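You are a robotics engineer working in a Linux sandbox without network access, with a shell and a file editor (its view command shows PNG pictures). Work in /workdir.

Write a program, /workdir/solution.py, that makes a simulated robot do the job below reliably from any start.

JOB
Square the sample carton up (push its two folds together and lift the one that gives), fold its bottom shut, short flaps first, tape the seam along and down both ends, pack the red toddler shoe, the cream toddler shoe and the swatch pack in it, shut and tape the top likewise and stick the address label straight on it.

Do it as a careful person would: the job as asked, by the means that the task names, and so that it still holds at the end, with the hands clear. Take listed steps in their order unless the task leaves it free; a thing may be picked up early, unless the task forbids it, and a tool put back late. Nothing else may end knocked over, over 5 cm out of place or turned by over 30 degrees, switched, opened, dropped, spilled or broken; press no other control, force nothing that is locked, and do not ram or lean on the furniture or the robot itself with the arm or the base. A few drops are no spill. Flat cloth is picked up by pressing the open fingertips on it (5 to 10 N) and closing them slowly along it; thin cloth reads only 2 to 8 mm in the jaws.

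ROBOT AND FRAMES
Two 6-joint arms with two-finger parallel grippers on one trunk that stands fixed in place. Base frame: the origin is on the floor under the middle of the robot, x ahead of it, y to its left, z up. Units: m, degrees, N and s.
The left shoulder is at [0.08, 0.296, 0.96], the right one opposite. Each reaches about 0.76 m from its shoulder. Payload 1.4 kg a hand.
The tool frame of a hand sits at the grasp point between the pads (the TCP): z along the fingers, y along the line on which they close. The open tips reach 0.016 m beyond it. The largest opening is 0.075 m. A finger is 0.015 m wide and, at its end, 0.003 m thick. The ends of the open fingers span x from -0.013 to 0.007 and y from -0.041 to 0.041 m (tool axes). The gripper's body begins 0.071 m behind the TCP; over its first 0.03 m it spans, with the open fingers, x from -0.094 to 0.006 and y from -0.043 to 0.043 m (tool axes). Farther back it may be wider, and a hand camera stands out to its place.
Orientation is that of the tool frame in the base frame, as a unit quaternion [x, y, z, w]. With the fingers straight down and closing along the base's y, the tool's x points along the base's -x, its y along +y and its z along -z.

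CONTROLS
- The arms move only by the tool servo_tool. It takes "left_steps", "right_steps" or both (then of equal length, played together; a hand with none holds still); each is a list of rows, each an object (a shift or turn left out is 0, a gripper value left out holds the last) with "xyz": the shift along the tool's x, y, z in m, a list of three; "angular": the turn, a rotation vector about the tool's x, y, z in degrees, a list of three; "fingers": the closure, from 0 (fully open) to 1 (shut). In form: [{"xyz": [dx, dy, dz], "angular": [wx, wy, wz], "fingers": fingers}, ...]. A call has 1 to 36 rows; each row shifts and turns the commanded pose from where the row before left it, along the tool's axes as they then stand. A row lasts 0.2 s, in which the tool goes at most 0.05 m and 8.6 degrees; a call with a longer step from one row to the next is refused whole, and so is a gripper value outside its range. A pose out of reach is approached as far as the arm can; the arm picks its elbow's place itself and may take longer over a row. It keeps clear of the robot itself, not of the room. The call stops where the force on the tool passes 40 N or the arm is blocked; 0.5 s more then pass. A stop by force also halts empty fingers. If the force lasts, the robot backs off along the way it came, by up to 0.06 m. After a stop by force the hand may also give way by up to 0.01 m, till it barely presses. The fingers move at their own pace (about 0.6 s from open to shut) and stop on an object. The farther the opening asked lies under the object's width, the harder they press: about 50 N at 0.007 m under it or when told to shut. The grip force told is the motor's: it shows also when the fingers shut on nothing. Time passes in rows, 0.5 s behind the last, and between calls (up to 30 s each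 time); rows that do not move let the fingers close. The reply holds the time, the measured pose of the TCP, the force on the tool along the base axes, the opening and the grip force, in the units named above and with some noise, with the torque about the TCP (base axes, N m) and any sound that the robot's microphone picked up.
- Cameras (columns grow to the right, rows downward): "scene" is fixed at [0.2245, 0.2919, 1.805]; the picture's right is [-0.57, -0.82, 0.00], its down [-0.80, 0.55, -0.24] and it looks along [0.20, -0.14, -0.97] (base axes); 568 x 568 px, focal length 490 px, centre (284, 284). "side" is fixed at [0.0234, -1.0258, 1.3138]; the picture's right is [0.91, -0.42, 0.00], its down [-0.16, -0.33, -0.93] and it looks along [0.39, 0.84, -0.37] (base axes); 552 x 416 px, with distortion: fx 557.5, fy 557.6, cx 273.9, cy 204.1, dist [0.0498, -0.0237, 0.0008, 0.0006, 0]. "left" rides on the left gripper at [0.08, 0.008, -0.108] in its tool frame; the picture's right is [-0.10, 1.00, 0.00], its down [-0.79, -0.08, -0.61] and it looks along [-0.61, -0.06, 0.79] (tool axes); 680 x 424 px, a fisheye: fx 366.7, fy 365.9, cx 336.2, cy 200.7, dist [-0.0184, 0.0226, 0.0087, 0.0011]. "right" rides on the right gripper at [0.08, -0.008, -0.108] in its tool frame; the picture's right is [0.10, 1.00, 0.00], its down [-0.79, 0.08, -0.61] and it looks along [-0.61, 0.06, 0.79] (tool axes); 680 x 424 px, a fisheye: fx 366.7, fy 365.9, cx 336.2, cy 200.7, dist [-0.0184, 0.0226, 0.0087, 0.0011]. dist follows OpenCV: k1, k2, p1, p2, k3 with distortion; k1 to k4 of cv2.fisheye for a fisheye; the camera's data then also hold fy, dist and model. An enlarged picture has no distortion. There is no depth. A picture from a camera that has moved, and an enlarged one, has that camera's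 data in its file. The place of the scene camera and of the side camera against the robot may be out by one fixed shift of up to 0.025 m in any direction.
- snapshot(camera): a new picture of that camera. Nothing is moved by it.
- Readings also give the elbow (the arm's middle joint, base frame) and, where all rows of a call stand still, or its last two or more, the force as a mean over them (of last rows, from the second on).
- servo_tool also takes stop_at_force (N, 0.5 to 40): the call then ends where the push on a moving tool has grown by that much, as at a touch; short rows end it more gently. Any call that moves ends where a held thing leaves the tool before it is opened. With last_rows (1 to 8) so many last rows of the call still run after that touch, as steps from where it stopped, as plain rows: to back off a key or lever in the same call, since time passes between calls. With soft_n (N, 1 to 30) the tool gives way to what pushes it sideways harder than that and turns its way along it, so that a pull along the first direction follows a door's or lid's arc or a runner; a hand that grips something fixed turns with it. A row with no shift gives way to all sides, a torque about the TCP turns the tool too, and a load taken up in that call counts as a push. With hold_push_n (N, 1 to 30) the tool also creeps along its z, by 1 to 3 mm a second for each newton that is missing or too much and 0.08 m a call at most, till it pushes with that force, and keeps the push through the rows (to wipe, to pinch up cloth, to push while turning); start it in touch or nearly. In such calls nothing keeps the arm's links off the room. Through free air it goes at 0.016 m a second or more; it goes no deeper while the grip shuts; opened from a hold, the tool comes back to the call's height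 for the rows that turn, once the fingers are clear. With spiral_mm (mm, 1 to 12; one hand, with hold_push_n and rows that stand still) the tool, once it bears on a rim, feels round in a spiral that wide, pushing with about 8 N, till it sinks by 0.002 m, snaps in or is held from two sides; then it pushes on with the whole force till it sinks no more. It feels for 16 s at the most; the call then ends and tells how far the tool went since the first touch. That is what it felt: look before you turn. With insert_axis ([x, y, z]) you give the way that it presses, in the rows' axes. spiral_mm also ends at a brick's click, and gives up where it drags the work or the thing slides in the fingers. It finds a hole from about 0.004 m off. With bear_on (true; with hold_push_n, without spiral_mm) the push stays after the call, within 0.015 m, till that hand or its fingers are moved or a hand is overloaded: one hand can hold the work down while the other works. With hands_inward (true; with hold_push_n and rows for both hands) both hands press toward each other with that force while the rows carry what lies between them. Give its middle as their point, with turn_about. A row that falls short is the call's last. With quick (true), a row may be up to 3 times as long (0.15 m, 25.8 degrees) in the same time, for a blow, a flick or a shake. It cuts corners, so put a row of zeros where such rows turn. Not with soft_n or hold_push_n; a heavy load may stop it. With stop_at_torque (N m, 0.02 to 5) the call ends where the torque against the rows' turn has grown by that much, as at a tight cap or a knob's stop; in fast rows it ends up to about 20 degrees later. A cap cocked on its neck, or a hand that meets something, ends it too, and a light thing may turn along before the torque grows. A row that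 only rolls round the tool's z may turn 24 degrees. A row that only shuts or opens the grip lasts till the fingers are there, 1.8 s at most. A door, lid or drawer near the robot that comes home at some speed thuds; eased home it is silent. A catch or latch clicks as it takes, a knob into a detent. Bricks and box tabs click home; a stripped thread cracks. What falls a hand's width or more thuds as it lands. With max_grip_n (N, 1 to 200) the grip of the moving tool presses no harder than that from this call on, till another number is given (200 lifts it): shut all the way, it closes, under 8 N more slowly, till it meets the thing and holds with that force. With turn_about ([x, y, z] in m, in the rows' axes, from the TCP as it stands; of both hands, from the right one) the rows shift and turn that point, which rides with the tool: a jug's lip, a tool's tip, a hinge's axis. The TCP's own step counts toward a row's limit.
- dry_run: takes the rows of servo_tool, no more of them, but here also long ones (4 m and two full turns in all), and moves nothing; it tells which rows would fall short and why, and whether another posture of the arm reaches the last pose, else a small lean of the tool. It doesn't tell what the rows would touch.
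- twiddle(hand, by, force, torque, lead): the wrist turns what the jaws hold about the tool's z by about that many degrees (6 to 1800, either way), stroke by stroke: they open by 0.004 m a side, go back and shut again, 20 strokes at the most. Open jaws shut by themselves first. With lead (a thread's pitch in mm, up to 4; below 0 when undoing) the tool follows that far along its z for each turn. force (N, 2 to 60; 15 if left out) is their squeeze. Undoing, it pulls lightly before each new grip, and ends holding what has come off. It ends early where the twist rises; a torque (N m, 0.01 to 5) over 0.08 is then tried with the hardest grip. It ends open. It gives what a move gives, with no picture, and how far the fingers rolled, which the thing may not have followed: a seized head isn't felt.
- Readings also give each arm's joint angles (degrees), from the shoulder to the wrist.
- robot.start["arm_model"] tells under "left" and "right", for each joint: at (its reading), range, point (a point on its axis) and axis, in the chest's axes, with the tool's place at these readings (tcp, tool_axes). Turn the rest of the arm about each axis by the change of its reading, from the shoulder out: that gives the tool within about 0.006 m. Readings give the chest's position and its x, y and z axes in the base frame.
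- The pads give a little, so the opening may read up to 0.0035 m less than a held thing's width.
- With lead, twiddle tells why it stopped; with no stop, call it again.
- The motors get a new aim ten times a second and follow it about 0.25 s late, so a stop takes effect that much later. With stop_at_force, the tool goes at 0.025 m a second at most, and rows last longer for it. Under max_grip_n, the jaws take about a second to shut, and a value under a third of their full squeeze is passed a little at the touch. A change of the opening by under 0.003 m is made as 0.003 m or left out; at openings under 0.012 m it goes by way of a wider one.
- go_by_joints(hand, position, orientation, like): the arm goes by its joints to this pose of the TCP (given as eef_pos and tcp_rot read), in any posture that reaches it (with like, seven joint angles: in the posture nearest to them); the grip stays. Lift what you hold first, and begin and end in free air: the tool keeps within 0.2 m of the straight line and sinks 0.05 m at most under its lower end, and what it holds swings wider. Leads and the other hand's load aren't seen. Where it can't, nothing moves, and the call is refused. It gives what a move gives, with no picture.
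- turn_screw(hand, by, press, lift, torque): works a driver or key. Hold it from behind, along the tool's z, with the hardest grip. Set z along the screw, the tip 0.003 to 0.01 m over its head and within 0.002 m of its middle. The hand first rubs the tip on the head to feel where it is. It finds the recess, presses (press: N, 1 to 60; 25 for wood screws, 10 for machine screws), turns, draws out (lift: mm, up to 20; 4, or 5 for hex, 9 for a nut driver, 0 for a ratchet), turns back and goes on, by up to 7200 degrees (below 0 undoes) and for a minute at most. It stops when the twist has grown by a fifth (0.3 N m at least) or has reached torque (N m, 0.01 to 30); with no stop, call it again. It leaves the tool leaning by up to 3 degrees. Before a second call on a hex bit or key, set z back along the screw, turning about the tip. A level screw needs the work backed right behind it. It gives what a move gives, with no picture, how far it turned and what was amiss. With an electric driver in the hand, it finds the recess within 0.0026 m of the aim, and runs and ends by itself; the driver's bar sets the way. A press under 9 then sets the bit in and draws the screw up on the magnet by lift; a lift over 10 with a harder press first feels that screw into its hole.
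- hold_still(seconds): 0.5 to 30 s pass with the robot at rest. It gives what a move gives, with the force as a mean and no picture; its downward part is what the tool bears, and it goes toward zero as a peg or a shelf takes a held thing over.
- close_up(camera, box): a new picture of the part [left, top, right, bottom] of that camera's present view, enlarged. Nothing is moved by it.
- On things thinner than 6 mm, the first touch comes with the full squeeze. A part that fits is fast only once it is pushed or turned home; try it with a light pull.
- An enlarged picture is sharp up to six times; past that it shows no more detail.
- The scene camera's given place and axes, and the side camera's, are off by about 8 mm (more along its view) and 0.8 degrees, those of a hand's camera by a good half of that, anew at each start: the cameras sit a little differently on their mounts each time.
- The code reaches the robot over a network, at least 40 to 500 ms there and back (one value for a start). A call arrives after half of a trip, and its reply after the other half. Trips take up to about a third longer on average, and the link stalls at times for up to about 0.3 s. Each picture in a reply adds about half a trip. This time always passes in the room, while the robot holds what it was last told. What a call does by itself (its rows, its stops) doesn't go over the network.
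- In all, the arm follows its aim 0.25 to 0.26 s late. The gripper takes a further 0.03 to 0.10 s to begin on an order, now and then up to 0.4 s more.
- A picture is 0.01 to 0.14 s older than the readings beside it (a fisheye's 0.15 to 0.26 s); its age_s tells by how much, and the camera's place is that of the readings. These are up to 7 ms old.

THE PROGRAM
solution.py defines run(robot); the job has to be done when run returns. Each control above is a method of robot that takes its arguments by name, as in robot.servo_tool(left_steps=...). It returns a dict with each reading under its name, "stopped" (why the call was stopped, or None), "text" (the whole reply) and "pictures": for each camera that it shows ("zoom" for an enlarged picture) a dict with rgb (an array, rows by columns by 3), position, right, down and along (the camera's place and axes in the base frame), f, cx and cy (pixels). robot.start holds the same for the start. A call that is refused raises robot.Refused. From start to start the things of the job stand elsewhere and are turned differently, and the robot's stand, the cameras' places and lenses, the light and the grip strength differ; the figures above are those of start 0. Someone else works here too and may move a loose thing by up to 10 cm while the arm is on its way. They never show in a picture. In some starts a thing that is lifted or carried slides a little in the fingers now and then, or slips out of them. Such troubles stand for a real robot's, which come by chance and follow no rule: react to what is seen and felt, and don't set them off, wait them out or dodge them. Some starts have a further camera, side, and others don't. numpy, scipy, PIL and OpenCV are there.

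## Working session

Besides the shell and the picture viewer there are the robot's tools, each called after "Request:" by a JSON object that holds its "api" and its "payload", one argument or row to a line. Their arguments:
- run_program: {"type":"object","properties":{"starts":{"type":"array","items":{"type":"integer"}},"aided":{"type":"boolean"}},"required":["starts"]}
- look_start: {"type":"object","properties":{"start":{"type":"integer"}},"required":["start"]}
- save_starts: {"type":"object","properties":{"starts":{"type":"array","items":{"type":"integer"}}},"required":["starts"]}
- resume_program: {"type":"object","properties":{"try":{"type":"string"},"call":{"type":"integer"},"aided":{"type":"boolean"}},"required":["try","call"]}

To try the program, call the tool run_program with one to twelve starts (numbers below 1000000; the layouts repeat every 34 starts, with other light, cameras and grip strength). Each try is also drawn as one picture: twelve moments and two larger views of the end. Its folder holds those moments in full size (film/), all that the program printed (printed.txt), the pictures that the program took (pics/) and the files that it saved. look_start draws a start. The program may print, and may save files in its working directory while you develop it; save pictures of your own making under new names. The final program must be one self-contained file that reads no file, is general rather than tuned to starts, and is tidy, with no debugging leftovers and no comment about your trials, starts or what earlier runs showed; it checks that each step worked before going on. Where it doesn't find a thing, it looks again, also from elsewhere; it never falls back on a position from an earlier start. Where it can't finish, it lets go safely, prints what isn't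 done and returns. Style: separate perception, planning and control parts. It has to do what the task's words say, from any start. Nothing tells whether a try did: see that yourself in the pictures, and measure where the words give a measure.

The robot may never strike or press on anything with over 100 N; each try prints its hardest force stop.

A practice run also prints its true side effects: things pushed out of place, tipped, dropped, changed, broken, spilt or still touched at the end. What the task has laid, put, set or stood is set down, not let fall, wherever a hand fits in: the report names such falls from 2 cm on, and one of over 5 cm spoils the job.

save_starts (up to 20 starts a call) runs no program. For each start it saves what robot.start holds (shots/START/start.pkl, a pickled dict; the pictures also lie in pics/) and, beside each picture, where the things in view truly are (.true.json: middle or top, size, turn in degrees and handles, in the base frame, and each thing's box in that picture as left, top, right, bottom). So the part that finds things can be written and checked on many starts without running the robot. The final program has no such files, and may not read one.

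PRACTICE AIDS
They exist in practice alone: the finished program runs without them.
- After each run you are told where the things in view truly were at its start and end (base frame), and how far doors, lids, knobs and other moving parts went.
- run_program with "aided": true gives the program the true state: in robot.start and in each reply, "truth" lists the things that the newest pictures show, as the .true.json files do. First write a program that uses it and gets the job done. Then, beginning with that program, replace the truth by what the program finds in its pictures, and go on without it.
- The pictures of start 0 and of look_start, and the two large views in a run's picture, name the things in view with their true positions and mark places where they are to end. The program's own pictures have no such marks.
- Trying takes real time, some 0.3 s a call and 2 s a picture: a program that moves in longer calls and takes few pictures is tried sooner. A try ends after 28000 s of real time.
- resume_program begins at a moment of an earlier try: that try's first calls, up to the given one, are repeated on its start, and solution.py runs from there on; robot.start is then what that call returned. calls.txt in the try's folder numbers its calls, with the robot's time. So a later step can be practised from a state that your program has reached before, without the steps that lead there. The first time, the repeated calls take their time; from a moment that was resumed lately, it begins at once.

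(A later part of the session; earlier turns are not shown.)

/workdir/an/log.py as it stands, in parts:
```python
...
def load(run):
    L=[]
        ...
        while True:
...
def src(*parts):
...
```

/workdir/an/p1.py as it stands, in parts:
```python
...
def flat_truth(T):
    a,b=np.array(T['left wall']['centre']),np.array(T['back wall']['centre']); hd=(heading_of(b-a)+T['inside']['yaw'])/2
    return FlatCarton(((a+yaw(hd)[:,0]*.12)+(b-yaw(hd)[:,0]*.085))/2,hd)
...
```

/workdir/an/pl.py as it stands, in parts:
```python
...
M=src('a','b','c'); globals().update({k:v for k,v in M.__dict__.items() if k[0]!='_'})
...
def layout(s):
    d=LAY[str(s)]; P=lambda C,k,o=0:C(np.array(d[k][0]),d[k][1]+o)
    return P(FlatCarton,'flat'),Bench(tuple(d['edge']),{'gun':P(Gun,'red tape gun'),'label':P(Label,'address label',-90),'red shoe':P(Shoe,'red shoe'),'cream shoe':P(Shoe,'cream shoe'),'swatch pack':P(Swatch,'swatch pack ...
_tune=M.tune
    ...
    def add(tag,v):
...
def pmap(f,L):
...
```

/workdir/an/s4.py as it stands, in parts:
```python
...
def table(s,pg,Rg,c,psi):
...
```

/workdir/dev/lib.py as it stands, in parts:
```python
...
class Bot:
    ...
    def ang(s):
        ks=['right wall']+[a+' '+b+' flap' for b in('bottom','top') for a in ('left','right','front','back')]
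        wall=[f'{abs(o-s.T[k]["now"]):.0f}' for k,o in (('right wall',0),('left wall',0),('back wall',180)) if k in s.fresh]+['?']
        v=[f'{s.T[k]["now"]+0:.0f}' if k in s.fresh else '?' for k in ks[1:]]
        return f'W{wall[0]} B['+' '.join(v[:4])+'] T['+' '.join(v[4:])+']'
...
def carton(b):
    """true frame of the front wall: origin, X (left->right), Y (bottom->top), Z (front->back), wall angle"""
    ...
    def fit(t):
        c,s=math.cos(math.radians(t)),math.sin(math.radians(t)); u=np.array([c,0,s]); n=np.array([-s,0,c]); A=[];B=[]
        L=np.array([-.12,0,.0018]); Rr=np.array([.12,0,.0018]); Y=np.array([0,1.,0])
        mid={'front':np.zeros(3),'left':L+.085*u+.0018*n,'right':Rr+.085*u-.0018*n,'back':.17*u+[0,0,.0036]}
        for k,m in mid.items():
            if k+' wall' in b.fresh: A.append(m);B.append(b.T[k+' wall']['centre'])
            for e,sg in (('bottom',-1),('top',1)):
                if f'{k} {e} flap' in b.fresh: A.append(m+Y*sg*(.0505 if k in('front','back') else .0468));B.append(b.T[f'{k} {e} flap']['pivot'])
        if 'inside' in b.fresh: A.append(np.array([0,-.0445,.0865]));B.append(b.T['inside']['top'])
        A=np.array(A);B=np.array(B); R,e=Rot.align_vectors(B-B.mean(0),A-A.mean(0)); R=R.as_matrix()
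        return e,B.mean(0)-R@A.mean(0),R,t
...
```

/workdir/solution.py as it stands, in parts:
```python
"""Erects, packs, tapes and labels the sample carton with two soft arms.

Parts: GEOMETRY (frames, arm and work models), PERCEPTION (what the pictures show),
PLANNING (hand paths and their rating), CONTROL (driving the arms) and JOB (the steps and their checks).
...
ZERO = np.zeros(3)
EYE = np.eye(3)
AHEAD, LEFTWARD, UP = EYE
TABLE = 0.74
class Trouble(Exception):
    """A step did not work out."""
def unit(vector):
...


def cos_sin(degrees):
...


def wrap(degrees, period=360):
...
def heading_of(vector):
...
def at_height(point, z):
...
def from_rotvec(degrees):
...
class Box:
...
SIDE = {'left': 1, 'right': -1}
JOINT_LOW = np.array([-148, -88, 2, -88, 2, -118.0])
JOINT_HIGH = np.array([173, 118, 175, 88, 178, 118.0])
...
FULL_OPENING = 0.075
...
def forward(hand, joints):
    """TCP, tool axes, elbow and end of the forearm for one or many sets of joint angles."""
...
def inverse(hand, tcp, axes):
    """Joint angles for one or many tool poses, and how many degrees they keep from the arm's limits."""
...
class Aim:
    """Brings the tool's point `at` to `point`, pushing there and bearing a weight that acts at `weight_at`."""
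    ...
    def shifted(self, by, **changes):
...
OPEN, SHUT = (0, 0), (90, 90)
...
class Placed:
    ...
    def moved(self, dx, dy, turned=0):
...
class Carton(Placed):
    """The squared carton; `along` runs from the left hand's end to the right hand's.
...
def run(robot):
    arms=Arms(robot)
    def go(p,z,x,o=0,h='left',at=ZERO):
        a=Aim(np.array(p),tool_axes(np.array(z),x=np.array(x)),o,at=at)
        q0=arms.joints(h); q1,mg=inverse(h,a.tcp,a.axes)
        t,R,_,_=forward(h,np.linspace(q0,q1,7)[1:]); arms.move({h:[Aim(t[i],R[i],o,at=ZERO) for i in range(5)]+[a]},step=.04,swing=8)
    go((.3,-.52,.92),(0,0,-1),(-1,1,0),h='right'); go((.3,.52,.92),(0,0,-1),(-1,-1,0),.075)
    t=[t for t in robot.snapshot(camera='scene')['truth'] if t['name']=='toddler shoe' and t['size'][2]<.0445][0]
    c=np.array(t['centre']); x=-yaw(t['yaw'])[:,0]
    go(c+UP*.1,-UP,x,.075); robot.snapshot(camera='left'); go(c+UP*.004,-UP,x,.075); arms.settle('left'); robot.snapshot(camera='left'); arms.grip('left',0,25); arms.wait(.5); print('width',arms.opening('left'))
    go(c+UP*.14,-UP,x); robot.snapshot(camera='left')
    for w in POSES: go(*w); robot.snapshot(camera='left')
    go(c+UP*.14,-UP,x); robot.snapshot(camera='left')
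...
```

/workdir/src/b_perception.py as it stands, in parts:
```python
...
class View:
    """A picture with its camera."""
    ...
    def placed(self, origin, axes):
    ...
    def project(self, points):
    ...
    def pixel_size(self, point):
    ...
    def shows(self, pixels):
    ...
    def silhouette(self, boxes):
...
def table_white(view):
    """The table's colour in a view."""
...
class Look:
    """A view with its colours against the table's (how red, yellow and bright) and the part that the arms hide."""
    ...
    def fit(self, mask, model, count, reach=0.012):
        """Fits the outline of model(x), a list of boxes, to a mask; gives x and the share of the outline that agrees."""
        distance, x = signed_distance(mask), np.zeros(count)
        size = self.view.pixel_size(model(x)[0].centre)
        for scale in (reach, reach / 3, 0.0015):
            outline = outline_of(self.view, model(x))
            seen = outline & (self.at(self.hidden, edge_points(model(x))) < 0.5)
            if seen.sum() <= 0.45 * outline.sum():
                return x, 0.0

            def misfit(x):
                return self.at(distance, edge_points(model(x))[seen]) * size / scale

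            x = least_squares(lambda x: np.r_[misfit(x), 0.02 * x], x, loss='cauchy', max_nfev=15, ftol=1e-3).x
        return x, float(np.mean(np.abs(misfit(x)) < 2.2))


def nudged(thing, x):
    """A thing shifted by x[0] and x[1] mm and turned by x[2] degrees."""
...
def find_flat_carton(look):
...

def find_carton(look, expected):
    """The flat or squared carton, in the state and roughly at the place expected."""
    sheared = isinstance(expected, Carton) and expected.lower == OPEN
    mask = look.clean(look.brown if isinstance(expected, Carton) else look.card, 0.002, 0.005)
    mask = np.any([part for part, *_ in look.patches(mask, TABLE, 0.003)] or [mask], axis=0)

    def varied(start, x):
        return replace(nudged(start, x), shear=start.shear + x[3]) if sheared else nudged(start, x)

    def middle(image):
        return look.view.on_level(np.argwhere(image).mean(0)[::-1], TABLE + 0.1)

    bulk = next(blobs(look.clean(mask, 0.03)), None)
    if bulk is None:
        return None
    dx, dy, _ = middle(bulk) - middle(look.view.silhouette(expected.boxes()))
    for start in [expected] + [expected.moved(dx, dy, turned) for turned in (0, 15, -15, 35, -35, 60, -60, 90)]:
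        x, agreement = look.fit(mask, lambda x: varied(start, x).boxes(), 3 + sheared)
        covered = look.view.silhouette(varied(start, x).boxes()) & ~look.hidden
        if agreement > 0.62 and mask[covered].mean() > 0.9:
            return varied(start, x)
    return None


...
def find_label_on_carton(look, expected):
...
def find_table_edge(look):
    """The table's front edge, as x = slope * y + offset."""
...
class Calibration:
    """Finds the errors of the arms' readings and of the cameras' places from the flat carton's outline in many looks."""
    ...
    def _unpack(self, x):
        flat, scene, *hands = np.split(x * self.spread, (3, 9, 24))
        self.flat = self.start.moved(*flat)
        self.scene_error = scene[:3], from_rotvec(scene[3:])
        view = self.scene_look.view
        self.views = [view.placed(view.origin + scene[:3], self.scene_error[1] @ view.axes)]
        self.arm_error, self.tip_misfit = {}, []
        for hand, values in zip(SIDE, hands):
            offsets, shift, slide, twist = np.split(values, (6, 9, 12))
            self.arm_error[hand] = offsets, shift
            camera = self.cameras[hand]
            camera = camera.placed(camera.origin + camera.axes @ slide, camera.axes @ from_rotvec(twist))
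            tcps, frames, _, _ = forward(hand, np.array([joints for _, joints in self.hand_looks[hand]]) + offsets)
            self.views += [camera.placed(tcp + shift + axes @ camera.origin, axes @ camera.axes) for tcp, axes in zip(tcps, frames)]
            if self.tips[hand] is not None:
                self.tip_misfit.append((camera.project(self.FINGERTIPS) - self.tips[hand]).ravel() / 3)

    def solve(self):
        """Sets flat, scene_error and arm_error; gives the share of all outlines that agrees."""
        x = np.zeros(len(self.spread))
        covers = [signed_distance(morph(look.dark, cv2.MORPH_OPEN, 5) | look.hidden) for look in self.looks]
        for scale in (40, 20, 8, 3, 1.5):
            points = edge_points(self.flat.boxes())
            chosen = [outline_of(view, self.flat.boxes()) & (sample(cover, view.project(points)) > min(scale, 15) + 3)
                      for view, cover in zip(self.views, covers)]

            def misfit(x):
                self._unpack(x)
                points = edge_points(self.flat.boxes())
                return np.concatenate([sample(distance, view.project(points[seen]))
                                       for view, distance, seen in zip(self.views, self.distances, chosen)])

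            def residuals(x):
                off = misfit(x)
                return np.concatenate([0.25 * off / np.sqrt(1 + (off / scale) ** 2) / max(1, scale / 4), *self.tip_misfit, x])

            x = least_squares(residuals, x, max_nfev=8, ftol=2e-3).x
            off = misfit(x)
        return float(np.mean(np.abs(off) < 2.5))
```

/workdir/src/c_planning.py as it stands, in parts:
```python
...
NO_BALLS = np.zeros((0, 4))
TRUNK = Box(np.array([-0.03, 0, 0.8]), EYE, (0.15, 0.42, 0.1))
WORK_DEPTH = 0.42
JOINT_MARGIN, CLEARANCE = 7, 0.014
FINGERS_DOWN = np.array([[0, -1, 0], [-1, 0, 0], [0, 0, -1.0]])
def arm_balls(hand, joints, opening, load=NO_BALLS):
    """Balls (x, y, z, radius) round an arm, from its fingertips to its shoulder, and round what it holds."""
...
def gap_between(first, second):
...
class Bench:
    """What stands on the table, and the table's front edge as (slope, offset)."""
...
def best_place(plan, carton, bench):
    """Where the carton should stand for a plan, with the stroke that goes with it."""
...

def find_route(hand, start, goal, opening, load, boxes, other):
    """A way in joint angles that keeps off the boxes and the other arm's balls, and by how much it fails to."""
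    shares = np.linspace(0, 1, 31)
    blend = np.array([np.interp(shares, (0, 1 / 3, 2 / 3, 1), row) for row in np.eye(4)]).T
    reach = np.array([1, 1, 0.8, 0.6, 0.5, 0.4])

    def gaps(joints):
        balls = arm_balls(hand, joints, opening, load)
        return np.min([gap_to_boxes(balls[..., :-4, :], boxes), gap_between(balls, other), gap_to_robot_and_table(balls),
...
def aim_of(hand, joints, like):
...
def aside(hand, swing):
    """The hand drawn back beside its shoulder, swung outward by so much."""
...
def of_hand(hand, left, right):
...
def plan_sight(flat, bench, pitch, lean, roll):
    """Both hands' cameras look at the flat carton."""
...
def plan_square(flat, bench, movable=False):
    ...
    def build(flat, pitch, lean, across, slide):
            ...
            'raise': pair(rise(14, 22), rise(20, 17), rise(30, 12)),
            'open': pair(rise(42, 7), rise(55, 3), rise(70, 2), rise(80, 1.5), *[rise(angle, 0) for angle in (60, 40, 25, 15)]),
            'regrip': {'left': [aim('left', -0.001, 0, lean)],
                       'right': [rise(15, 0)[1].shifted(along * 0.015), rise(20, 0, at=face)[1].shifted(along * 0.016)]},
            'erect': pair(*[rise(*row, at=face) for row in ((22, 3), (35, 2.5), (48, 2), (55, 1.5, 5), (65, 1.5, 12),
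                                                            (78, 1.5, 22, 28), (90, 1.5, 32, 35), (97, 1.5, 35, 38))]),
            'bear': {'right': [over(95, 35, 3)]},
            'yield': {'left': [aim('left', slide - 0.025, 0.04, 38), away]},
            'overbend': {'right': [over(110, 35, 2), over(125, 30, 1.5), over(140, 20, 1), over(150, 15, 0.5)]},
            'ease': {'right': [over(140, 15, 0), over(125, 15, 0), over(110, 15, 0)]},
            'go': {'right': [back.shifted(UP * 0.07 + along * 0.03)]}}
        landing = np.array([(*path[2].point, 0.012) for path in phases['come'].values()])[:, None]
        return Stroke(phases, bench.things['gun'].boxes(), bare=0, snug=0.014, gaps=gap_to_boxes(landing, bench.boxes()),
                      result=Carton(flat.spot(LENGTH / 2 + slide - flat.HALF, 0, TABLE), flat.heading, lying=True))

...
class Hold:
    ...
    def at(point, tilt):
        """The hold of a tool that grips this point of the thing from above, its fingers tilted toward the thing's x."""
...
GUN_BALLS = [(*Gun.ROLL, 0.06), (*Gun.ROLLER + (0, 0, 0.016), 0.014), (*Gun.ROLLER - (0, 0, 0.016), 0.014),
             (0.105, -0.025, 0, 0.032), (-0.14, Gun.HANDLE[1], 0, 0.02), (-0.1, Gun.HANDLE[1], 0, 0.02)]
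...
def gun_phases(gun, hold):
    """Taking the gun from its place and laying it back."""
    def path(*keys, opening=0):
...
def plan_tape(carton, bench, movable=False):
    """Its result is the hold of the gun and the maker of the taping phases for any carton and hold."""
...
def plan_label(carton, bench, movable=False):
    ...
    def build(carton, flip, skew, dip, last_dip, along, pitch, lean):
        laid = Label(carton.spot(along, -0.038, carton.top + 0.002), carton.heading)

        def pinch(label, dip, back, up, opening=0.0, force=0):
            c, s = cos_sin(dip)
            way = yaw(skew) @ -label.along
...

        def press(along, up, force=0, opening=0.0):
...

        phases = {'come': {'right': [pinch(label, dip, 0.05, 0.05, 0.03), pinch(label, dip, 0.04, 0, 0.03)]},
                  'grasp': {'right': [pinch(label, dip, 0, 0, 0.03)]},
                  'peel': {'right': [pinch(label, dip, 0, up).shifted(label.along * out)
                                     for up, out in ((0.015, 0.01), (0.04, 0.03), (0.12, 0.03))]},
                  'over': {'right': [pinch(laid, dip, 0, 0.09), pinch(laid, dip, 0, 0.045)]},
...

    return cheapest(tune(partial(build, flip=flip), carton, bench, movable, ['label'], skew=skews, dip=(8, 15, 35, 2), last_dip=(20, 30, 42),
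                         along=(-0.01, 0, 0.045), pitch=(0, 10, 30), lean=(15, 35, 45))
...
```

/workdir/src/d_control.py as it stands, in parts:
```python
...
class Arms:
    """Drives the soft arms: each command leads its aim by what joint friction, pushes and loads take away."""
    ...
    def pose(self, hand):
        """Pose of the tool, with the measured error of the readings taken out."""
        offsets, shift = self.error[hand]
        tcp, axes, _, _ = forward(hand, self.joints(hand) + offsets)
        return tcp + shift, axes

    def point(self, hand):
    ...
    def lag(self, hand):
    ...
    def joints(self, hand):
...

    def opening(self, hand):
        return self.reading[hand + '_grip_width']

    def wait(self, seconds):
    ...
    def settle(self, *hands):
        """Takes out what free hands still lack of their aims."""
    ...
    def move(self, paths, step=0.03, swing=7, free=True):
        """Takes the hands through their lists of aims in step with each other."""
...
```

```bash
cd /workdir && python3 - <<'EOF'
p='src/c_planning.py'; s=open(p).read()
s=s.replace("[pinch(label, dip, 0.05, 0.05, 0.03), pinch(label, dip, 0.04, 0, 0.03)]","[pinch(label, dip, 0.028, 0.05, 0.03), pinch(label, dip, 0.03, 0, 0.03)]").replace("((0.015, 0.01), (0.04, 0.03), (0.12, 0.03))","((0.015, 0.01), (0.04, 0.025), (0.11, 0.02))").replace("dip=(8, 15, 35, 2)","dip=(8, 15, 42, 2)")
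open(p,'w').write(s)
p='src/b_perception.py'; s=open(p).read()
s=s.replace('''            x = least_squares(lambda x: np.r_[misfit(x), 0.02 * x], x, loss='cauchy', max_nfev=15, ftol=1e-3).x
        return x, float(np.mean(np.abs(misfit(x)) < 2.2))
''','''            x = least_squares(lambda x: np.r_[misfit(x), 0.02 * x], x, loss='cauchy', max_nfev=15, ftol=1e-3).x
        agrees = np.abs(misfit(x)) < 2.2
        slopes = np.array([misfit(x + step) - misfit(x - step) for step in np.eye(count)[:2] * 2])[:, agrees] * 1.5 / 4
        return x, float(agrees.mean()) * (np.linalg.eigvalsh(slopes @ slopes.T)[0] > 3)
''')
s=s.replace('''            tcps, frames, _, _ = forward(hand, np.array(''','''            self.mount_error[hand] = camera.origin - self.cameras[hand].origin, camera.axes @ self.cameras[hand].axes.T
            tcps, frames, _, _ = forward(hand, np.array(''').replace("self.arm_error, self.tip_misfit = {}, []","self.arm_error, self.mount_error, self.tip_misfit = {}, {}, []").replace("Sets flat, scene_error and arm_error;","Sets flat, scene_error, arm_error and mount_error;")
s+='''

class Eyes:
    """Takes the pictures, with the measured errors of the cameras' places taken out."""

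    def __init__(self, robot):
        self.robot = robot
        self.scene = View(robot.start['pictures']['scene'])
        self.white = table_white(self.scene)
        self.scene_error = ZERO, EYE
        self.mount_error = {hand: (ZERO, EYE) for hand in SIDE}

    def overview(self, balls):
        self.scene = View(self.robot.snapshot(camera='scene')['pictures']['scene'])
        self.white = table_white(self.scene)
        return Look(self._righted(self.scene), self.white, balls)

    def zoom(self, centre, radius, balls):
        view = self._righted(self.scene)
        middle, half = view.project(centre), radius / view.pixel_size(centre)
        size = np.array(view.rgb.shape[1::-1])
        box = np.r_[np.clip(middle - half, 0, size - 20), np.clip(middle + half, 20, size)].round().astype(int)
        return Look(self._righted(View(self.robot.close_up(camera='scene', box=box.tolist())['pictures']['zoom'])), self.white, balls)

    def as_read(self, hand):
        """A hand camera's look, from where the readings put it."""
        view = View(self.robot.snapshot(camera=hand)['pictures'][hand])
        return Look(view, table_white(view))

    def _righted(self, view):
        shift, twist = self.scene_error
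        return view.placed(view.origin + shift, twist @ view.axes)
'''
open(p,'w').write(s)
EOF
cat > src/e_job.py <<'EOF'

# ======================================================================================================
# JOB
# ======================================================================================================

FINDERS = {'gun': find_gun, 'label': find_label_on_feeder, 'red shoe': find_red_shoe, 'cream shoe': find_cream_shoe,
           'swatch pack': find_swatch}
SIGHTS = ((25, 30, 0), (0, 12, 0), (-5, 5, 45), (25, 10, 90), (5, 30, 90))


class Job:
    def __init__(self, robot):
        self.arms, self.eyes = Arms(robot), Eyes(robot)
        self.bench = Bench((0, 1), {})
        self.carton = self.station = self.gun_hold = None
        self.load = {hand: NO_BALLS for hand in SIDE}

    def steps(self):
        return [('find the things', self.survey),
                ('square the carton up', self.square),
                ('stand it bottom up', self.tip),
                ('fold the short bottom flaps', partial(self.fold_short_flaps, 152)),
                ('fold the long bottom flaps', self.fold_long_flaps),
                ('tape one half of the bottom', self.tape),
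                ('turn the carton round', self.turn_round),
                ('tape the other half of the bottom', self.tape),
                ('lay the carton down', self.tip),
                ('stand it on its bottom', self.tip),
                ('pack the swatch pack', partial(self.pack, 'swatch pack', (0.081, 0))),
                ('turn its free end to the right', self.turn_round),
                ('pack the red shoe', partial(self.pack, 'red shoe', (0.041, 0.034))),
                ('pack the cream shoe', partial(self.pack, 'cream shoe', (0.041, -0.031))),
                ('fold the short top flaps', partial(self.fold_short_flaps, 110)),
                ('fold the long top flaps', self.straddle),
                ('tape one half of the top', self.tape),
                ('turn the packed carton round', self.turn_round),
                ('tape the other half of the top', self.tape),
                ('stick the label on', self.stick_label),
                ('clear the hands', self.stand_aside)]

    # --- Getting about ---

    def balls(self, *hands):
        arms = self.arms
        return np.vstack([arm_balls(hand, arms.true_joints(hand), arms.opening(hand), self.load[hand]) for hand in hands or SIDE])

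    def travel(self, goals):
        """Takes hands to their goals round all that stands in the way: together if they can, else one by one."""
        arms = self.arms
        boxes = self.bench.boxes(*['gun'] * bool(self.gun_hold)) + (self.carton.boxes() if self.carton else [UNSEEN_THINGS])

        def route(hand, other):
            goal = goals[hand]
            return find_route(hand, arms.true_joints(hand), inverse(hand, goal.tcp, goal.axes)[0].clip(JOINT_LOW, JOINT_HIGH),
                              max(goal.opening, arms.opening(hand)), self.load[hand], boxes, other)

        def swept(hand, way):
            return arm_balls(hand, way, FULL_OPENING, self.load[hand])

        def follow(ways):
            every = 3 if max(np.abs(np.diff(way, axis=0)).max() for way in ways.values()) < 2.5 else 1
            arms.move({hand: [aim_of(hand, joints, goals[hand]) for joints in way[every:-1:every]] + [goals[hand]]
                       for hand, way in ways.items()}, step=0.025 if self.gun_hold else 0.04, swing=8)

        if len(goals) == 2:
            ways = {hand: route(hand, NO_BALLS)[0] for hand in goals}
            gaps = gap_between(*(swept(*item) for item in ways.items()))
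            if gaps.min() > min(0.02, gaps[0] - 0.003, gaps[-1] - 0.003):
                return follow(ways)
        for hand in sorted(goals, key=lambda hand: -SIDE[hand] * (goals[hand].tcp - arms.pose(hand)[0])[1]):
            follow({hand: route(hand, self.balls(of_hand(hand, 'right', 'left')))[0]})

    def stand_aside(self, *hands, swing=55):
        self.travel({hand: aside(hand, swing) for hand in hands or SIDE})

    def come(self, paths):
        self.travel({hand: path[0] for hand, path in paths.items()})
        self.arms.move({hand: path[1:] or path for hand, path in paths.items()}, step=0.018)
        self.arms.settle(*paths)

    def ready(self, plan):
        """The stroke of a plan; the carton is first shifted if the arms have too little room for it where it stands."""
        stroke = plan(self.carton, self.bench)
        if not stroke.sound:
            better = best_place(plan, self.carton, self.bench)
            if better.strain < stroke.strain - 0.15:
                self.shift(better.place)
                stroke = plan(self.carton, self.bench)
        if stroke.strain > 2:
            raise Trouble('the arms have no room for it')
        return stroke

    # --- Looking ---

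    def look(self, centre, radius):
        return self.eyes.zoom(centre, radius, self.balls())

    def see_carton(self, expected):
        self.carton = expected
        for swing, radius in ((None, 0.22), (45, 0.24), (85, 0.4)):
            if swing:
                self.stand_aside(swing=swing)
            found = find_carton(self.look(at_height(expected.centre, TABLE + 0.08), radius + 0.06 * isinstance(expected, FlatCarton)), expected)
            if found:
                self.carton = found
                return
        raise Trouble('the carton is not as it should be')

    def see_thing(self, name, looks=()):
        """Finds a thing in these looks, else where it was, else anywhere on the table."""
        known = self.bench.things.get(name)
        tiles = [(np.array([0.46, y, TABLE]), 0.28) for y in (0.38, 0, -0.38)]
        for swing in (None, 95, 60):
            if swing:
                self.stand_aside(swing=swing)
            fresh = (self.look(*tile) for tile in ([(known.centre, 0.2)] if known else []) + tiles * bool(swing))
            found = next(filter(None, map(FINDERS[name], itertools.chain(looks, fresh))), None)
            if found:
                self.bench.things[name] = found
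                return found
        raise Trouble(f'the {name} is nowhere to be seen')

    def survey(self):
        arms, eyes = self.arms, self.eyes
        for swing in (70, 100):
            self.stand_aside(swing=swing)
            overview = eyes.overview(self.balls())
            flat = find_flat_carton(overview)
            if flat:
                break
        else:
            raise Trouble('the carton is nowhere to be seen')
        scene_look, hand_looks = self.look(flat.centre, 0.27), {hand: [] for hand in SIDE}
        for angles in SIGHTS:
            self.come(plan_sight(flat, self.bench, *angles).phases['come'])
            for hand in SIDE:
                hand_looks[hand].append((eyes.as_read(hand), arms.joints(hand)))
        calibration = Calibration(flat, scene_look, hand_looks)
        if calibration.solve() < 0.4:
            raise Trouble('the cameras disagree about the carton')
        arms.correct(calibration.arm_error)
        eyes.scene_error, eyes.mount_error = calibration.scene_error, calibration.mount_error
        self.stand_aside(swing=95)
        self.carton = calibration.flat
        self.bench.edge = find_table_edge(eyes.overview(self.balls()))
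        looks = [self.look(np.array([0.46, y, TABLE]), 0.28) for y in (0.32, -0.38)]
        for name in FINDERS:
            self.see_thing(name, looks)

    # --- Moving the carton ---

    def shift(self, goal):
        arms = self.arms
        for _ in range(7):
            if abs(goal.heading - self.carton.heading) < 6 and np.linalg.norm((goal.centre - self.carton.centre)[:2]) < 0.012:
                break
            plan = plan_drag if isinstance(goal, FlatCarton) else plan_shift
            self.handle(plan(self.carton, self.bench, goal))
        else:
            raise Trouble('the carton does not go where it is needed')
        self.carton = replace(self.carton, heading=wrap(self.carton.heading + 90, 180) - 90)

    def handle(self, stroke):
        """Plays a stroke that needs no feeling, and looks at what came of it."""
        come, *work, go = stroke.phases.values()
        self.come(come)
        for paths in work:
            self.arms.work(paths)
        self.arms.move(go, step=0.02)
        self.see_carton(stroke.result)

    def turn_round(self):
        self.shift(self.carton.moved(0, 0, 180))

    def tip(self):
        if not self.station:
            beside_gun = np.array([0.4, self.bench.things['gun'].centre[1] - 0.25, TABLE])
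            self.station = plan_tape(Carton(beside_gun, -85, SHUT), self.bench, movable=True).place
        self.handle(self.ready(partial(plan_tip, goal=self.station)))

    # --- Folding ---

    def square(self):
        arms = self.arms
        stroke = self.ready(plan_square)
        phases, along = stroke.phases, self.carton.along
        felt = {hand: ZERO for hand in SIDE}

        def work(paths, step=0.012):
            arms.work({hand: [aim.shifted(felt[hand]) for aim in path] for hand, path in paths.items()}, step)

        self.come(phases['come'])
        if any(arms.lag(hand)[2] < -0.012 for hand in SIDE):
            raise Trouble('a fingertip does not get down beside its fold')
        work(phases['touch'], 0.005)
        work(phases['close'], 0.005)
        felt = {hand: -along * (arms.lag(hand) @ along) - UP * arms.lag(hand)[2].clip(-0.005, 0.005) for hand in SIDE}
        if abs((felt['left'] - felt['right']) @ along) > 0.022:
            raise Trouble('the fingertips missed the folds')
        work(phases['lift'], 0.005)
        for left, right in zip(*phases['press'].values()):
            work({'left': [left], 'right': [right]})
            if arms.lag('right')[2] < 0.004:
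                break
        work(phases['raise'])
        if np.linalg.norm(arms.lag('right') - arms.lag('left')) > 0.05:
            raise Trouble('the fold did not give')
        for name in ('open', 'regrip', 'erect', 'bear', 'yield', 'overbend'):
            work(phases[name], 0.02 if name == 'yield' else 0.012)
        arms.wait(8)
        work(phases['ease'])
        arms.move(phases['go'])
        self.see_carton(stroke.result.moved(*felt['right'][:2]))
        if abs(self.carton.shear) > 12:
            raise Trouble('the carton is not square')

    def fold(self, stroke):
        """Folds flaps and keeps them down for a while, so that they spring back less."""
        arms = self.arms
        come, *work, ease, go = stroke.phases.values()
        self.come(come)
        for paths in work:
            arms.work(paths)
        if any(arms.lag(hand) @ unit(arms.aim[hand].push) > 0.025 for hand in SIDE):
            raise Trouble('a flap does not go down')
        arms.wait(14)
        arms.work(ease)
        arms.move(go, step=0.02)
        self.see_carton(stroke.result)

    def fold_short_flaps(self, bend):
        self.fold(self.ready(partial(plan_short_flaps, bend=bend)))

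    def fold_long_flaps(self):
        self.fold(self.ready(plan_long_flaps))

    def straddle(self):
        self.fold(self.ready(plan_straddle))

    # --- Taping ---

    def take_gun(self, hold):
        arms = self.arms
        phases = gun_phases(self.see_thing('gun'), hold)
        self.come(phases['reach'])
        arms.move(phases['grasp'], step=0.012)
        arms.settle('left')
        arms.grip('left', 0)
        arms.wait(0.5)
        if not 0.014 < arms.opening('left') < 0.027:
            raise Trouble('the fingers missed the handle')
        self.gun_hold, self.load['left'] = hold, hold.balls(GUN_BALLS)
        arms.work(phases['lift'], 0.015)

    def lay_gun_back(self):
        arms = self.arms
        phases = gun_phases(self.bench.things['gun'], self.gun_hold)
        self.come(phases['lower'])
        arms.work(phases['lay'])
        arms.grip('left', 0.045)
        self.gun_hold, self.load['left'] = None, NO_BALLS
        arms.move(phases['leave'])

    def tape(self):
        arms = self.arms
        hold, make_phases = self.ready(plan_tape).result
        self.stand_aside('left')
        self.take_gun(hold)
        phases = make_phases(self.carton, hold)
        self.come(phases['come'])
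        arms.work(phases['hold'], 0.006)
        if arms.lag('right')[2] < -0.014:
            raise Trouble('the flaps do not shut')
        self.carton = replace(self.carton, upper=SHUT)
        self.come(phases['over'])
        for name in ('press', 'seam', 'round', 'lean'):
            arms.work(phases[name], 0.006, 3)
        for aim in phases['leg']['left']:
            arms.work({'left': [aim]}, 0.006)
        arms.work(phases['ease'])
        arms.work(phases['cut'], 0.015)
        arms.move(phases['go'], step=0.02)
        arms.work(phases['release'], 0.008)
        self.lay_gun_back()
        self.see_carton(self.carton)

    # --- Packing and labelling ---

    def pack(self, name, spot):
        arms = self.arms
        self.stand_aside(swing=95)
        thing = self.see_thing(name)
        stroke = self.ready(partial(plan_pack, name=name, spot=spot))
        phases = stroke.phases
        self.stand_aside('right')
        self.come(phases['come'])
        arms.move(phases['grasp'], step=0.012)
        arms.settle('left')
        arms.grip('left', 0, 22)
        arms.wait(0.5)
        if abs(arms.opening('left') - thing.GRIPPED) > 0.012:
            raise Trouble(f'the fingers missed the {name}')
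        del self.bench.things[name]
        self.load['left'] = stroke.load
        arms.work(phases['lift'], 0.015)
        self.come(phases['over'])
        for aim in phases['lower']['left']:
            arms.move({'left': [aim]}, step=0.012)
            if arms.lag('left')[2] < -0.015:
                raise Trouble(f'the {name} does not go in')
        arms.work(phases['set'], 0.004)
        arms.grip('left', phases['go']['left'][0].opening)
        self.load['left'] = NO_BALLS
        arms.work(phases['go'], 0.015)
        self.see_carton(self.carton)

    def stick_label(self):
        arms = self.arms
        self.stand_aside(swing=95)
        self.see_thing('label')
        stroke = self.ready(plan_label)
        phases = stroke.phases
        self.stand_aside('left')
        self.come(phases['come'])
        arms.move(phases['grasp'], step=0.008)
        arms.settle('right')
        for opening in (0.015, 0):
            arms.grip('right', opening)
        arms.work(phases['peel'], 0.006)
        self.load['right'] = np.array([[0, 0, 0.06, 0.05]])
        self.come(phases['over'])
        self.load['right'] = NO_BALLS
        arms.move(phases['lay'], step=0.008)
        arms.settle('right')
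        arms.work(phases['touch'])
        self.come(phases['near'])
        arms.work(phases['pin'], 0.006)
        arms.grip('right', 0.011)
        arms.work(phases['go'], 0.006)
        arms.work(phases['dab'])
        self.stand_aside()
        print(find_label_on_carton(self.look(stroke.result.centre, 0.16), stroke.result))


def run(robot):
    job = Job(robot)
    for name, step in job.steps():
        step()
EOF
python3 - <<'EOF'
p='/workdir/src/d_control.py'; s=open(p).read()
s=s.replace('''        offsets, shift = self.error[hand]
        tcp, axes, _, _ = forward(hand, self.joints(hand) + offsets)
        return tcp + shift, axes
''','''        tcp, axes, _, _ = forward(hand, self.true_joints(hand))
        return tcp + self.error[hand][1], axes
''').replace('''    def opening(self, hand):''','''    def true_joints(self, hand):
        return self.joints(hand) + self.error[hand][0]

    def correct(self, error):
        """Takes up each arm's measured joint offsets and shift."""
        self.error = error
        for hand in SIDE:
            tcp, axes = self.pose(hand)
            self.aim[hand] = Aim(tcp, axes, self.aim[hand].opening, at=ZERO)

    def opening(self, hand):''')
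s=s.replace('''        tcp, axes, _, _ = forward(hand, self.true_joints(hand))
        return tcp + self.error[hand][1], axes
''','''        offsets, shift = self.error[hand]
        tcp, axes, _, _ = forward(hand, self.joints(hand) + offsets)
        return tcp + shift, axes
''').replace("        return self.joints(hand) + self.error[hand][0]\n",'        """The joint angles with which a flawless arm would have the tool\'s pose."""\n        return inverse(hand, *self.pose(hand))[0]\n')
open(p,'w').write(s)
p='/workdir/src/c_planning.py'; s=open(p).read()
s=s.replace("WORK_DEPTH = 0.42\n","UNSEEN_THINGS = Box(np.array([0.55, 0, TABLE]), EYE, (0.35, 0.7, 0.08))\nWORK_DEPTH = 0.42\n")
open(p,'w').write(s)
EOF
cat > dev/h.py <<'EOF'

# ---------------- dev harness ----------------
import sys as _sys, pickle as _pk, time as _time, traceback as _tb, os as _os
np.set_printoptions(precision=3, suppress=True, linewidth=200)
_logf = None
def _p(*a):
    print(*a, file=_logf, flush=True)
class _Rec:
    def __init__(s, robot, calls):
        s._r = robot; s.Refused = robot.Refused; s._f = open('log.pkl', 'wb'); s.calls = calls; s.start = robot.start; s.T = {}; s.fresh = set(); s.npic = 0; s.time = 0
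        s._note(robot.start); _pk.dump(('start', {'call': calls}, s._code(robot.start)), s._f)
    def _note(s, r):
        s.time = r.get('time', s.time); s.fresh = set()
        for t in r.get('truth') or []:
            n = t['name']
            if n == 'toddler shoe': n = 'red shoe' if t['size'][2] < 0.0445 else 'cream shoe'
            n = n.replace('sample carton ', ''); s.T[n] = t; s.fresh.add(n)
    @staticmethod
    def _code(r): return {**r, 'pictures': {k: {**p, 'rgb': cv2.imencode('.png', np.asarray(p['rgb'], np.uint8))[1]} for k, p in r.get('pictures', {}).items()}}
    def __getattr__(s, name):
        def call(**kw):
            r = getattr(s._r, name)(**kw); s.calls += 1; s._note(r); _pk.dump((name, kw, s._code(r)), s._f); s._f.flush()
            if r.get('pictures'): _p('   pic', s.calls, name, kw['camera'])
            return r
        return call
def _true_carton(T, fresh):
    th = [abs(o - T[k]['now']) for k, o in (('right wall', 0), ('left wall', 0), ('back wall', 180)) if k in fresh]
    def fit(t):
        c, s = cos_sin(t); u = np.array([c, 0, s]); n = np.array([-s, 0, c]); A = []; B = []
        mid = {'front': np.zeros(3), 'left': np.array([-.12, 0, .0018]) + .085 * u + .0018 * n, 'right': np.array([.12, 0, .0018]) + .085 * u - .0018 * n, 'back': .17 * u + [0, 0, .0036]}
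        for k, m in mid.items():
            if k + ' wall' in fresh: A.append(m); B.append(T[k + ' wall']['centre'])
            for e, sg in (('bottom', -1), ('top', 1)):
                if f'{k} {e} flap' in fresh: A.append(m + LEFTWARD * sg * (.0505 if k in ('front', 'back') else .0468)); B.append(T[f'{k} {e} flap']['pivot'])
        if len(A) < 3: return None
        A = np.array(A); B = np.array(B); R, e = Rotation.align_vectors(B - B.mean(0), A - A.mean(0)); R = R.as_matrix()
        return e, B.mean(0) + R @ (.085 * u + [0, 0, .0018] - A.mean(0)), R, t
    return fit(th[0] if th else 90)
def _mm(v): return '[' + ' '.join('%d' % round(x * 1000) for x in v) + ']'
def _state(r):
    c = _true_carton(r.T, r.fresh); g = lambda k: '%d' % r.T[k]['now'] if k in r.fresh else '-'
    return ('c%s h%d t%d w%d ' % (_mm(c[1]), heading_of(c[2][:, 0]), math.degrees(math.asin(np.clip(c[2][2, 1], -1, 1))), c[3]) if c else '') + ' '.join(e[0] + ':' + ','.join(g(f'{k} {e} flap') for k in ('left', 'right', 'front', 'back')) for e in ('bottom', 'top'))
_TRUE = {'gun': ('red tape gun', Gun, 0, 360), 'label': ('address label', Label, -90, 360), 'red shoe': ('red shoe', Shoe, 0, 180), 'cream shoe': ('cream shoe', Shoe, 0, 180), 'swatch pack': ('swatch pack', Swatch, 0, 180)}
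def _hook(r, job):
    G = globals(); move = Arms.move
    def move2(self, paths, *a, **k):
        f = _sys._getframe(1); tag = []
        while f and len(tag) < 3:
            if isinstance(f.f_locals.get('self'), Job) or f.f_code.co_name == 'settle': tag.append(f.f_code.co_name)
            ph = f.f_locals.get('phases') or getattr(f.f_locals.get('stroke'), 'phases', None)
            if isinstance(ph, dict):
                tag += [n.upper() for n, p in ph.items() if p is paths or n == f.f_locals.get('name')]; break
            f = f.f_back
        try: move(self, paths, *a, **k)
        finally:
            _p('%3d %4ds %-24s' % (r.calls, r.time, '.'.join(tag)), ' '.join('%s%s%s' % (h[0], _mm(self.lag(h)), 'f%d' % np.linalg.norm(self.aim[h].push) if self.aim[h].push.any() else '') for h in paths), _state(r), ' '.join(w for w in self.heard.replace(',', ' ').split() if w.isalpha()))
    Arms.move = move2
    grip = Arms.grip
    def grip2(self, hand, opening, *a):
        if SHOTS and not opening: r.snapshot(camera=hand)
        grip(self, hand, opening, *a); tcp, R = self.pose(hand)
        n = min((n for n in r.T if n in [v[0] for v in _TRUE.values()]), key=lambda n: np.linalg.norm(tcp - r.T[n]['centre']), default=None)
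        _p('%3d grip %s %.3f -> %.4f' % (r.calls, hand, opening, self.opening(hand)), n and (n, n in r.fresh, 'in tool', _mm((r.T[n]['centre'] - tcp) @ R), 'at', _mm(r.T[n]['centre']), r.T[n]['yaw'], r.T[n]['tilt']))
    Arms.grip = grip2
    def diff(tag, f, t, per):
        bad = f is None or t is not None and (np.linalg.norm((f.centre - t.centre)[:2]) > .014 or abs(wrap(f.heading - t.heading, per)) > 8)
        _p('   SEE', tag, 'NONE' if f is None else '%s %.1f' % (_mm(f.centre[:2]), f.heading), 'err %s %.1f' % (_mm((f.centre - t.centre)[:2]), wrap(f.heading - t.heading, per)) if f and t else '', 'shear %.0f' % f.shear if getattr(f, 'shear', 0) else '', 'BAD' * bool(bad and f))
        return bad
    def finder(name, fn):
        def find(look):
            f = fn(look); k, C, o, per = _TRUE[name]; t = C(np.array(r.T[k]['centre']), r.T[k]['yaw'] + o) if k in r.T else None
            if t and not f and not (look.view.shows(look.view.project(t.centre)) and look.at(look.hidden, [t.centre])[0] < .5): return f
            return t if diff(name, f, t, per) and HELP and t else f
        return find
    for n in FINDERS: FINDERS[n] = finder(n, FINDERS[n])
    fc = G['find_carton']
    def fc2(look, e, *a):
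        t0 = _time.process_time(); f = fc(look, e, *a); c = _true_carton(r.T, r.fresh)
        t = c and replace(e, centre=c[1], heading=e.heading + wrap(heading_of(c[2][:, 0]) - e.heading, 180))
        free = look.hidden[look.view.silhouette(e.boxes())].mean() < .05
        return t if diff('carton %.1fs' % (_time.process_time() - t0), f, t, 180) and HELP and t and (f or free) else f
    G['find_carton'] = fc2
    ready = Job.ready
    def ready2(self, plan):
        s = ready(self, plan); _p('   PLAN strain %.2f' % s.strain); return s
    Job.ready = ready2
    fr = G['find_route']
    def fr2(*a):
        t0 = _time.process_time(); w = fr(*a)
        if w[1] > .002: _p('   ROUTE', a[0], 'fails by %.3f %.1fs' % (w[1], _time.process_time() - t0))
        return w
    G['find_route'] = fr2
    solve = Calibration.solve
    def solve2(self):
        a = solve(self); c = _true_carton(r.T, r.fresh); _p('   CAL %.2f' % a, _mm(self.scene_error[0]), {h: (o.round(1), _mm(s)) for h, (o, s) in self.arm_error.items()}, c and _mm((self.flat.centre - c[1])[:2])); return a
    Calibration.solve = solve2
_CLASSES = {c.__name__: c for c in (Arms, Eyes, Bench, Aim, View, Carton, FlatCarton, Gun, Shoe, Swatch, Label, Hold, Placed, Box, Job, Look)}
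def run(robot):
    global _logf
    _logf = open('trace.txt', 'w'); r = _Rec(robot, int(RES[1]) if RES else 0); first = 0
    class P(_pk.Pickler):
        def persistent_id(s, o): return 'robot' if o is r else o.__name__ if isinstance(o, type) and _CLASSES.get(o.__name__) is o else None
    class U(_pk.Unpickler):
        def persistent_load(s, i): return r if i == 'robot' else _CLASSES[i]
    if RES: first, job, r.T = U(open(f'/workdir/runs/{RES[0]}/ck{RES[1]}.pkl', 'rb')).load()
    else: job = Job(r)
    _hook(r, job); t0 = _time.time()
    for i, (name, step) in list(enumerate(job.steps()))[first:STOP]:
        job.arms.reading = {k: v for k, v in job.arms.reading.items() if k != 'pictures'}; job.eyes.scene.rgb = job.eyes.scene.rgb[..., :0]
        P(open(f'ck{r.calls}.pkl', 'wb')).dump((i, job, r.T)); _p(f'=== {i} {name} (call {r.calls}, real {_time.time() - t0:.0f}s)')
        try: job.attempt(step) if RETRY else step()
        except Exception as e:
            _p(_tb.format_exc()[-900:] if not isinstance(e, Trouble) else 'TROUBLE %s' % e); print('FAILED', i, name, repr(e)[:200]); r.snapshot(camera='scene'); return
    print('done', r.time)
EOF
cat > mk.sh <<'EOF'
#!/bin/bash
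cd /workdir; (cat src/[a-e]_*.py; echo "RES='$RES'.split(); STOP=${STOP:-99}; HELP=${HELP:-1}; SHOTS=${SHOTS:-1}; RETRY=${RETRY:-0}"; cat dev/h.py $EXTRA) > solution.py && python3 -m py_compile solution.py
EOF
cat > an/fake.py <<'EOF'
"""dry check of the job with an ideal robot and ideal sight"""
from pl import *
import pl as PL
m=src('a','b','c','d','e'); from scipy.spatial.transform import Rotation as Rot
def one(n):
    flat,bench=layout(n); cv=lambda o:getattr(m,type(o).__name__)(o.centre,o.heading); out=[]
    class Fake:
        class Refused(Exception): pass
        def __init__(s): s.start=pickle.load(open(f'/workdir/shots/{n}/start.pkl','rb')); s.r=dict(s.start,text='',stopped=None); s.calls=0
        def servo_tool(s,**kw):
            for h in SIDE:
                p=np.array(s.r[h+'_eef_pos']); R=Rot.from_quat(s.r[h+'_tcp_rot'])
                for row in kw.get(h+'_steps',[]):
                    p=p+R.apply(row.get('xyz',[0,0,0])); R=R*Rot.from_rotvec(np.radians(row.get('angular',[0,0,0])))
                    if 'fingers' in row: s.r[h+'_grip_width']=(1-row['fingers'])*.075 or {22:.04,200:.02}.get(kw.get('max_grip_n'),0)
                s.r[h+'_eef_pos']=p; s.r[h+'_tcp_rot']=R.as_quat(); s.r[h+'_joint angles']=np.insert(inverse(h,p,R.as_matrix())[0],2,0)
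            s.calls+=1; s.r['time']+=.8+.2*len(kw.get('left_steps') or kw['right_steps']); return dict(s.r)
        def hold_still(s,seconds): s.r['time']+=seconds; return dict(s.r)
    r=Fake(); m.JOINT_FRICTION=m.JOINT_FRICTION*0; m.JOINT_STIFFNESS=m.JOINT_STIFFNESS*0+1e3; j=m.Job(r)
    def sc(e,*a): j.carton=e
    j.see_carton=sc; j.see_thing=lambda n,*a:j.bench.things[n]; j.look=lambda *a:None; m.find_label_on_carton=lambda l,e:e
    fr=M.find_route
    def fr2(*a):
        w=fr(*a)
        if w[1]>.003: out.append('[route %s %d]'%(a[0][0],w[1]*1000))
        return w
    m.find_route=fr2
    j.stand_aside(swing=70)
    for a in m.SIGHTS: j.come(m.plan_sight(cv(flat),j.bench,*a).phases['come'])
    j.stand_aside(swing=95); j.carton=cv(flat); j.bench=m.Bench(bench.edge,{k:cv(v) for k,v in bench.things.items()}); t0=time.time()
    for i,(name,step) in list(enumerate(j.steps()))[1:]:
        out.append('%d:%d'%(i,r.r['time']))
        try: step()
        except m.Trouble as e: out.append('TROUBLE %s'%e); break
    return '%d cpu %d calls %d '%(n,time.time()-t0,r.calls)+' '.join(out)
pmap(one,[int(a) for a in sys.argv[1:]] or range(34))
EOF
cd an && timeout 500 python3 fake.py 5 3
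```

```text
5 cpu 25 calls 328 1:45 2:103 3:126 4:158 5:186 6:274 7:329 8:420 9:438 10:456 11:525 12:600 13:651 14:707 15:737 16:783 17:893 18:948 19:1039 20:1142
3 cpu 24 calls 326 1:41 2:112 3:135 4:167 5:195 6:283 7:338 8:429 9:447 10:465 11:518 12:584 13:637 14:694 15:724 16:766 17:878 18:933 19:1023 20:1121
Label(centre=array([ 0.371 , -0.1342,  0.8466]), heading=np.float64(-120.47906443375344))
Label(centre=array([ 0.4134, -0.117 ,  0.8466]), heading=np.float64(-100.4892000083552))
```

```bash
cd /workdir && ./mk.sh
```

```text
(no output)
```

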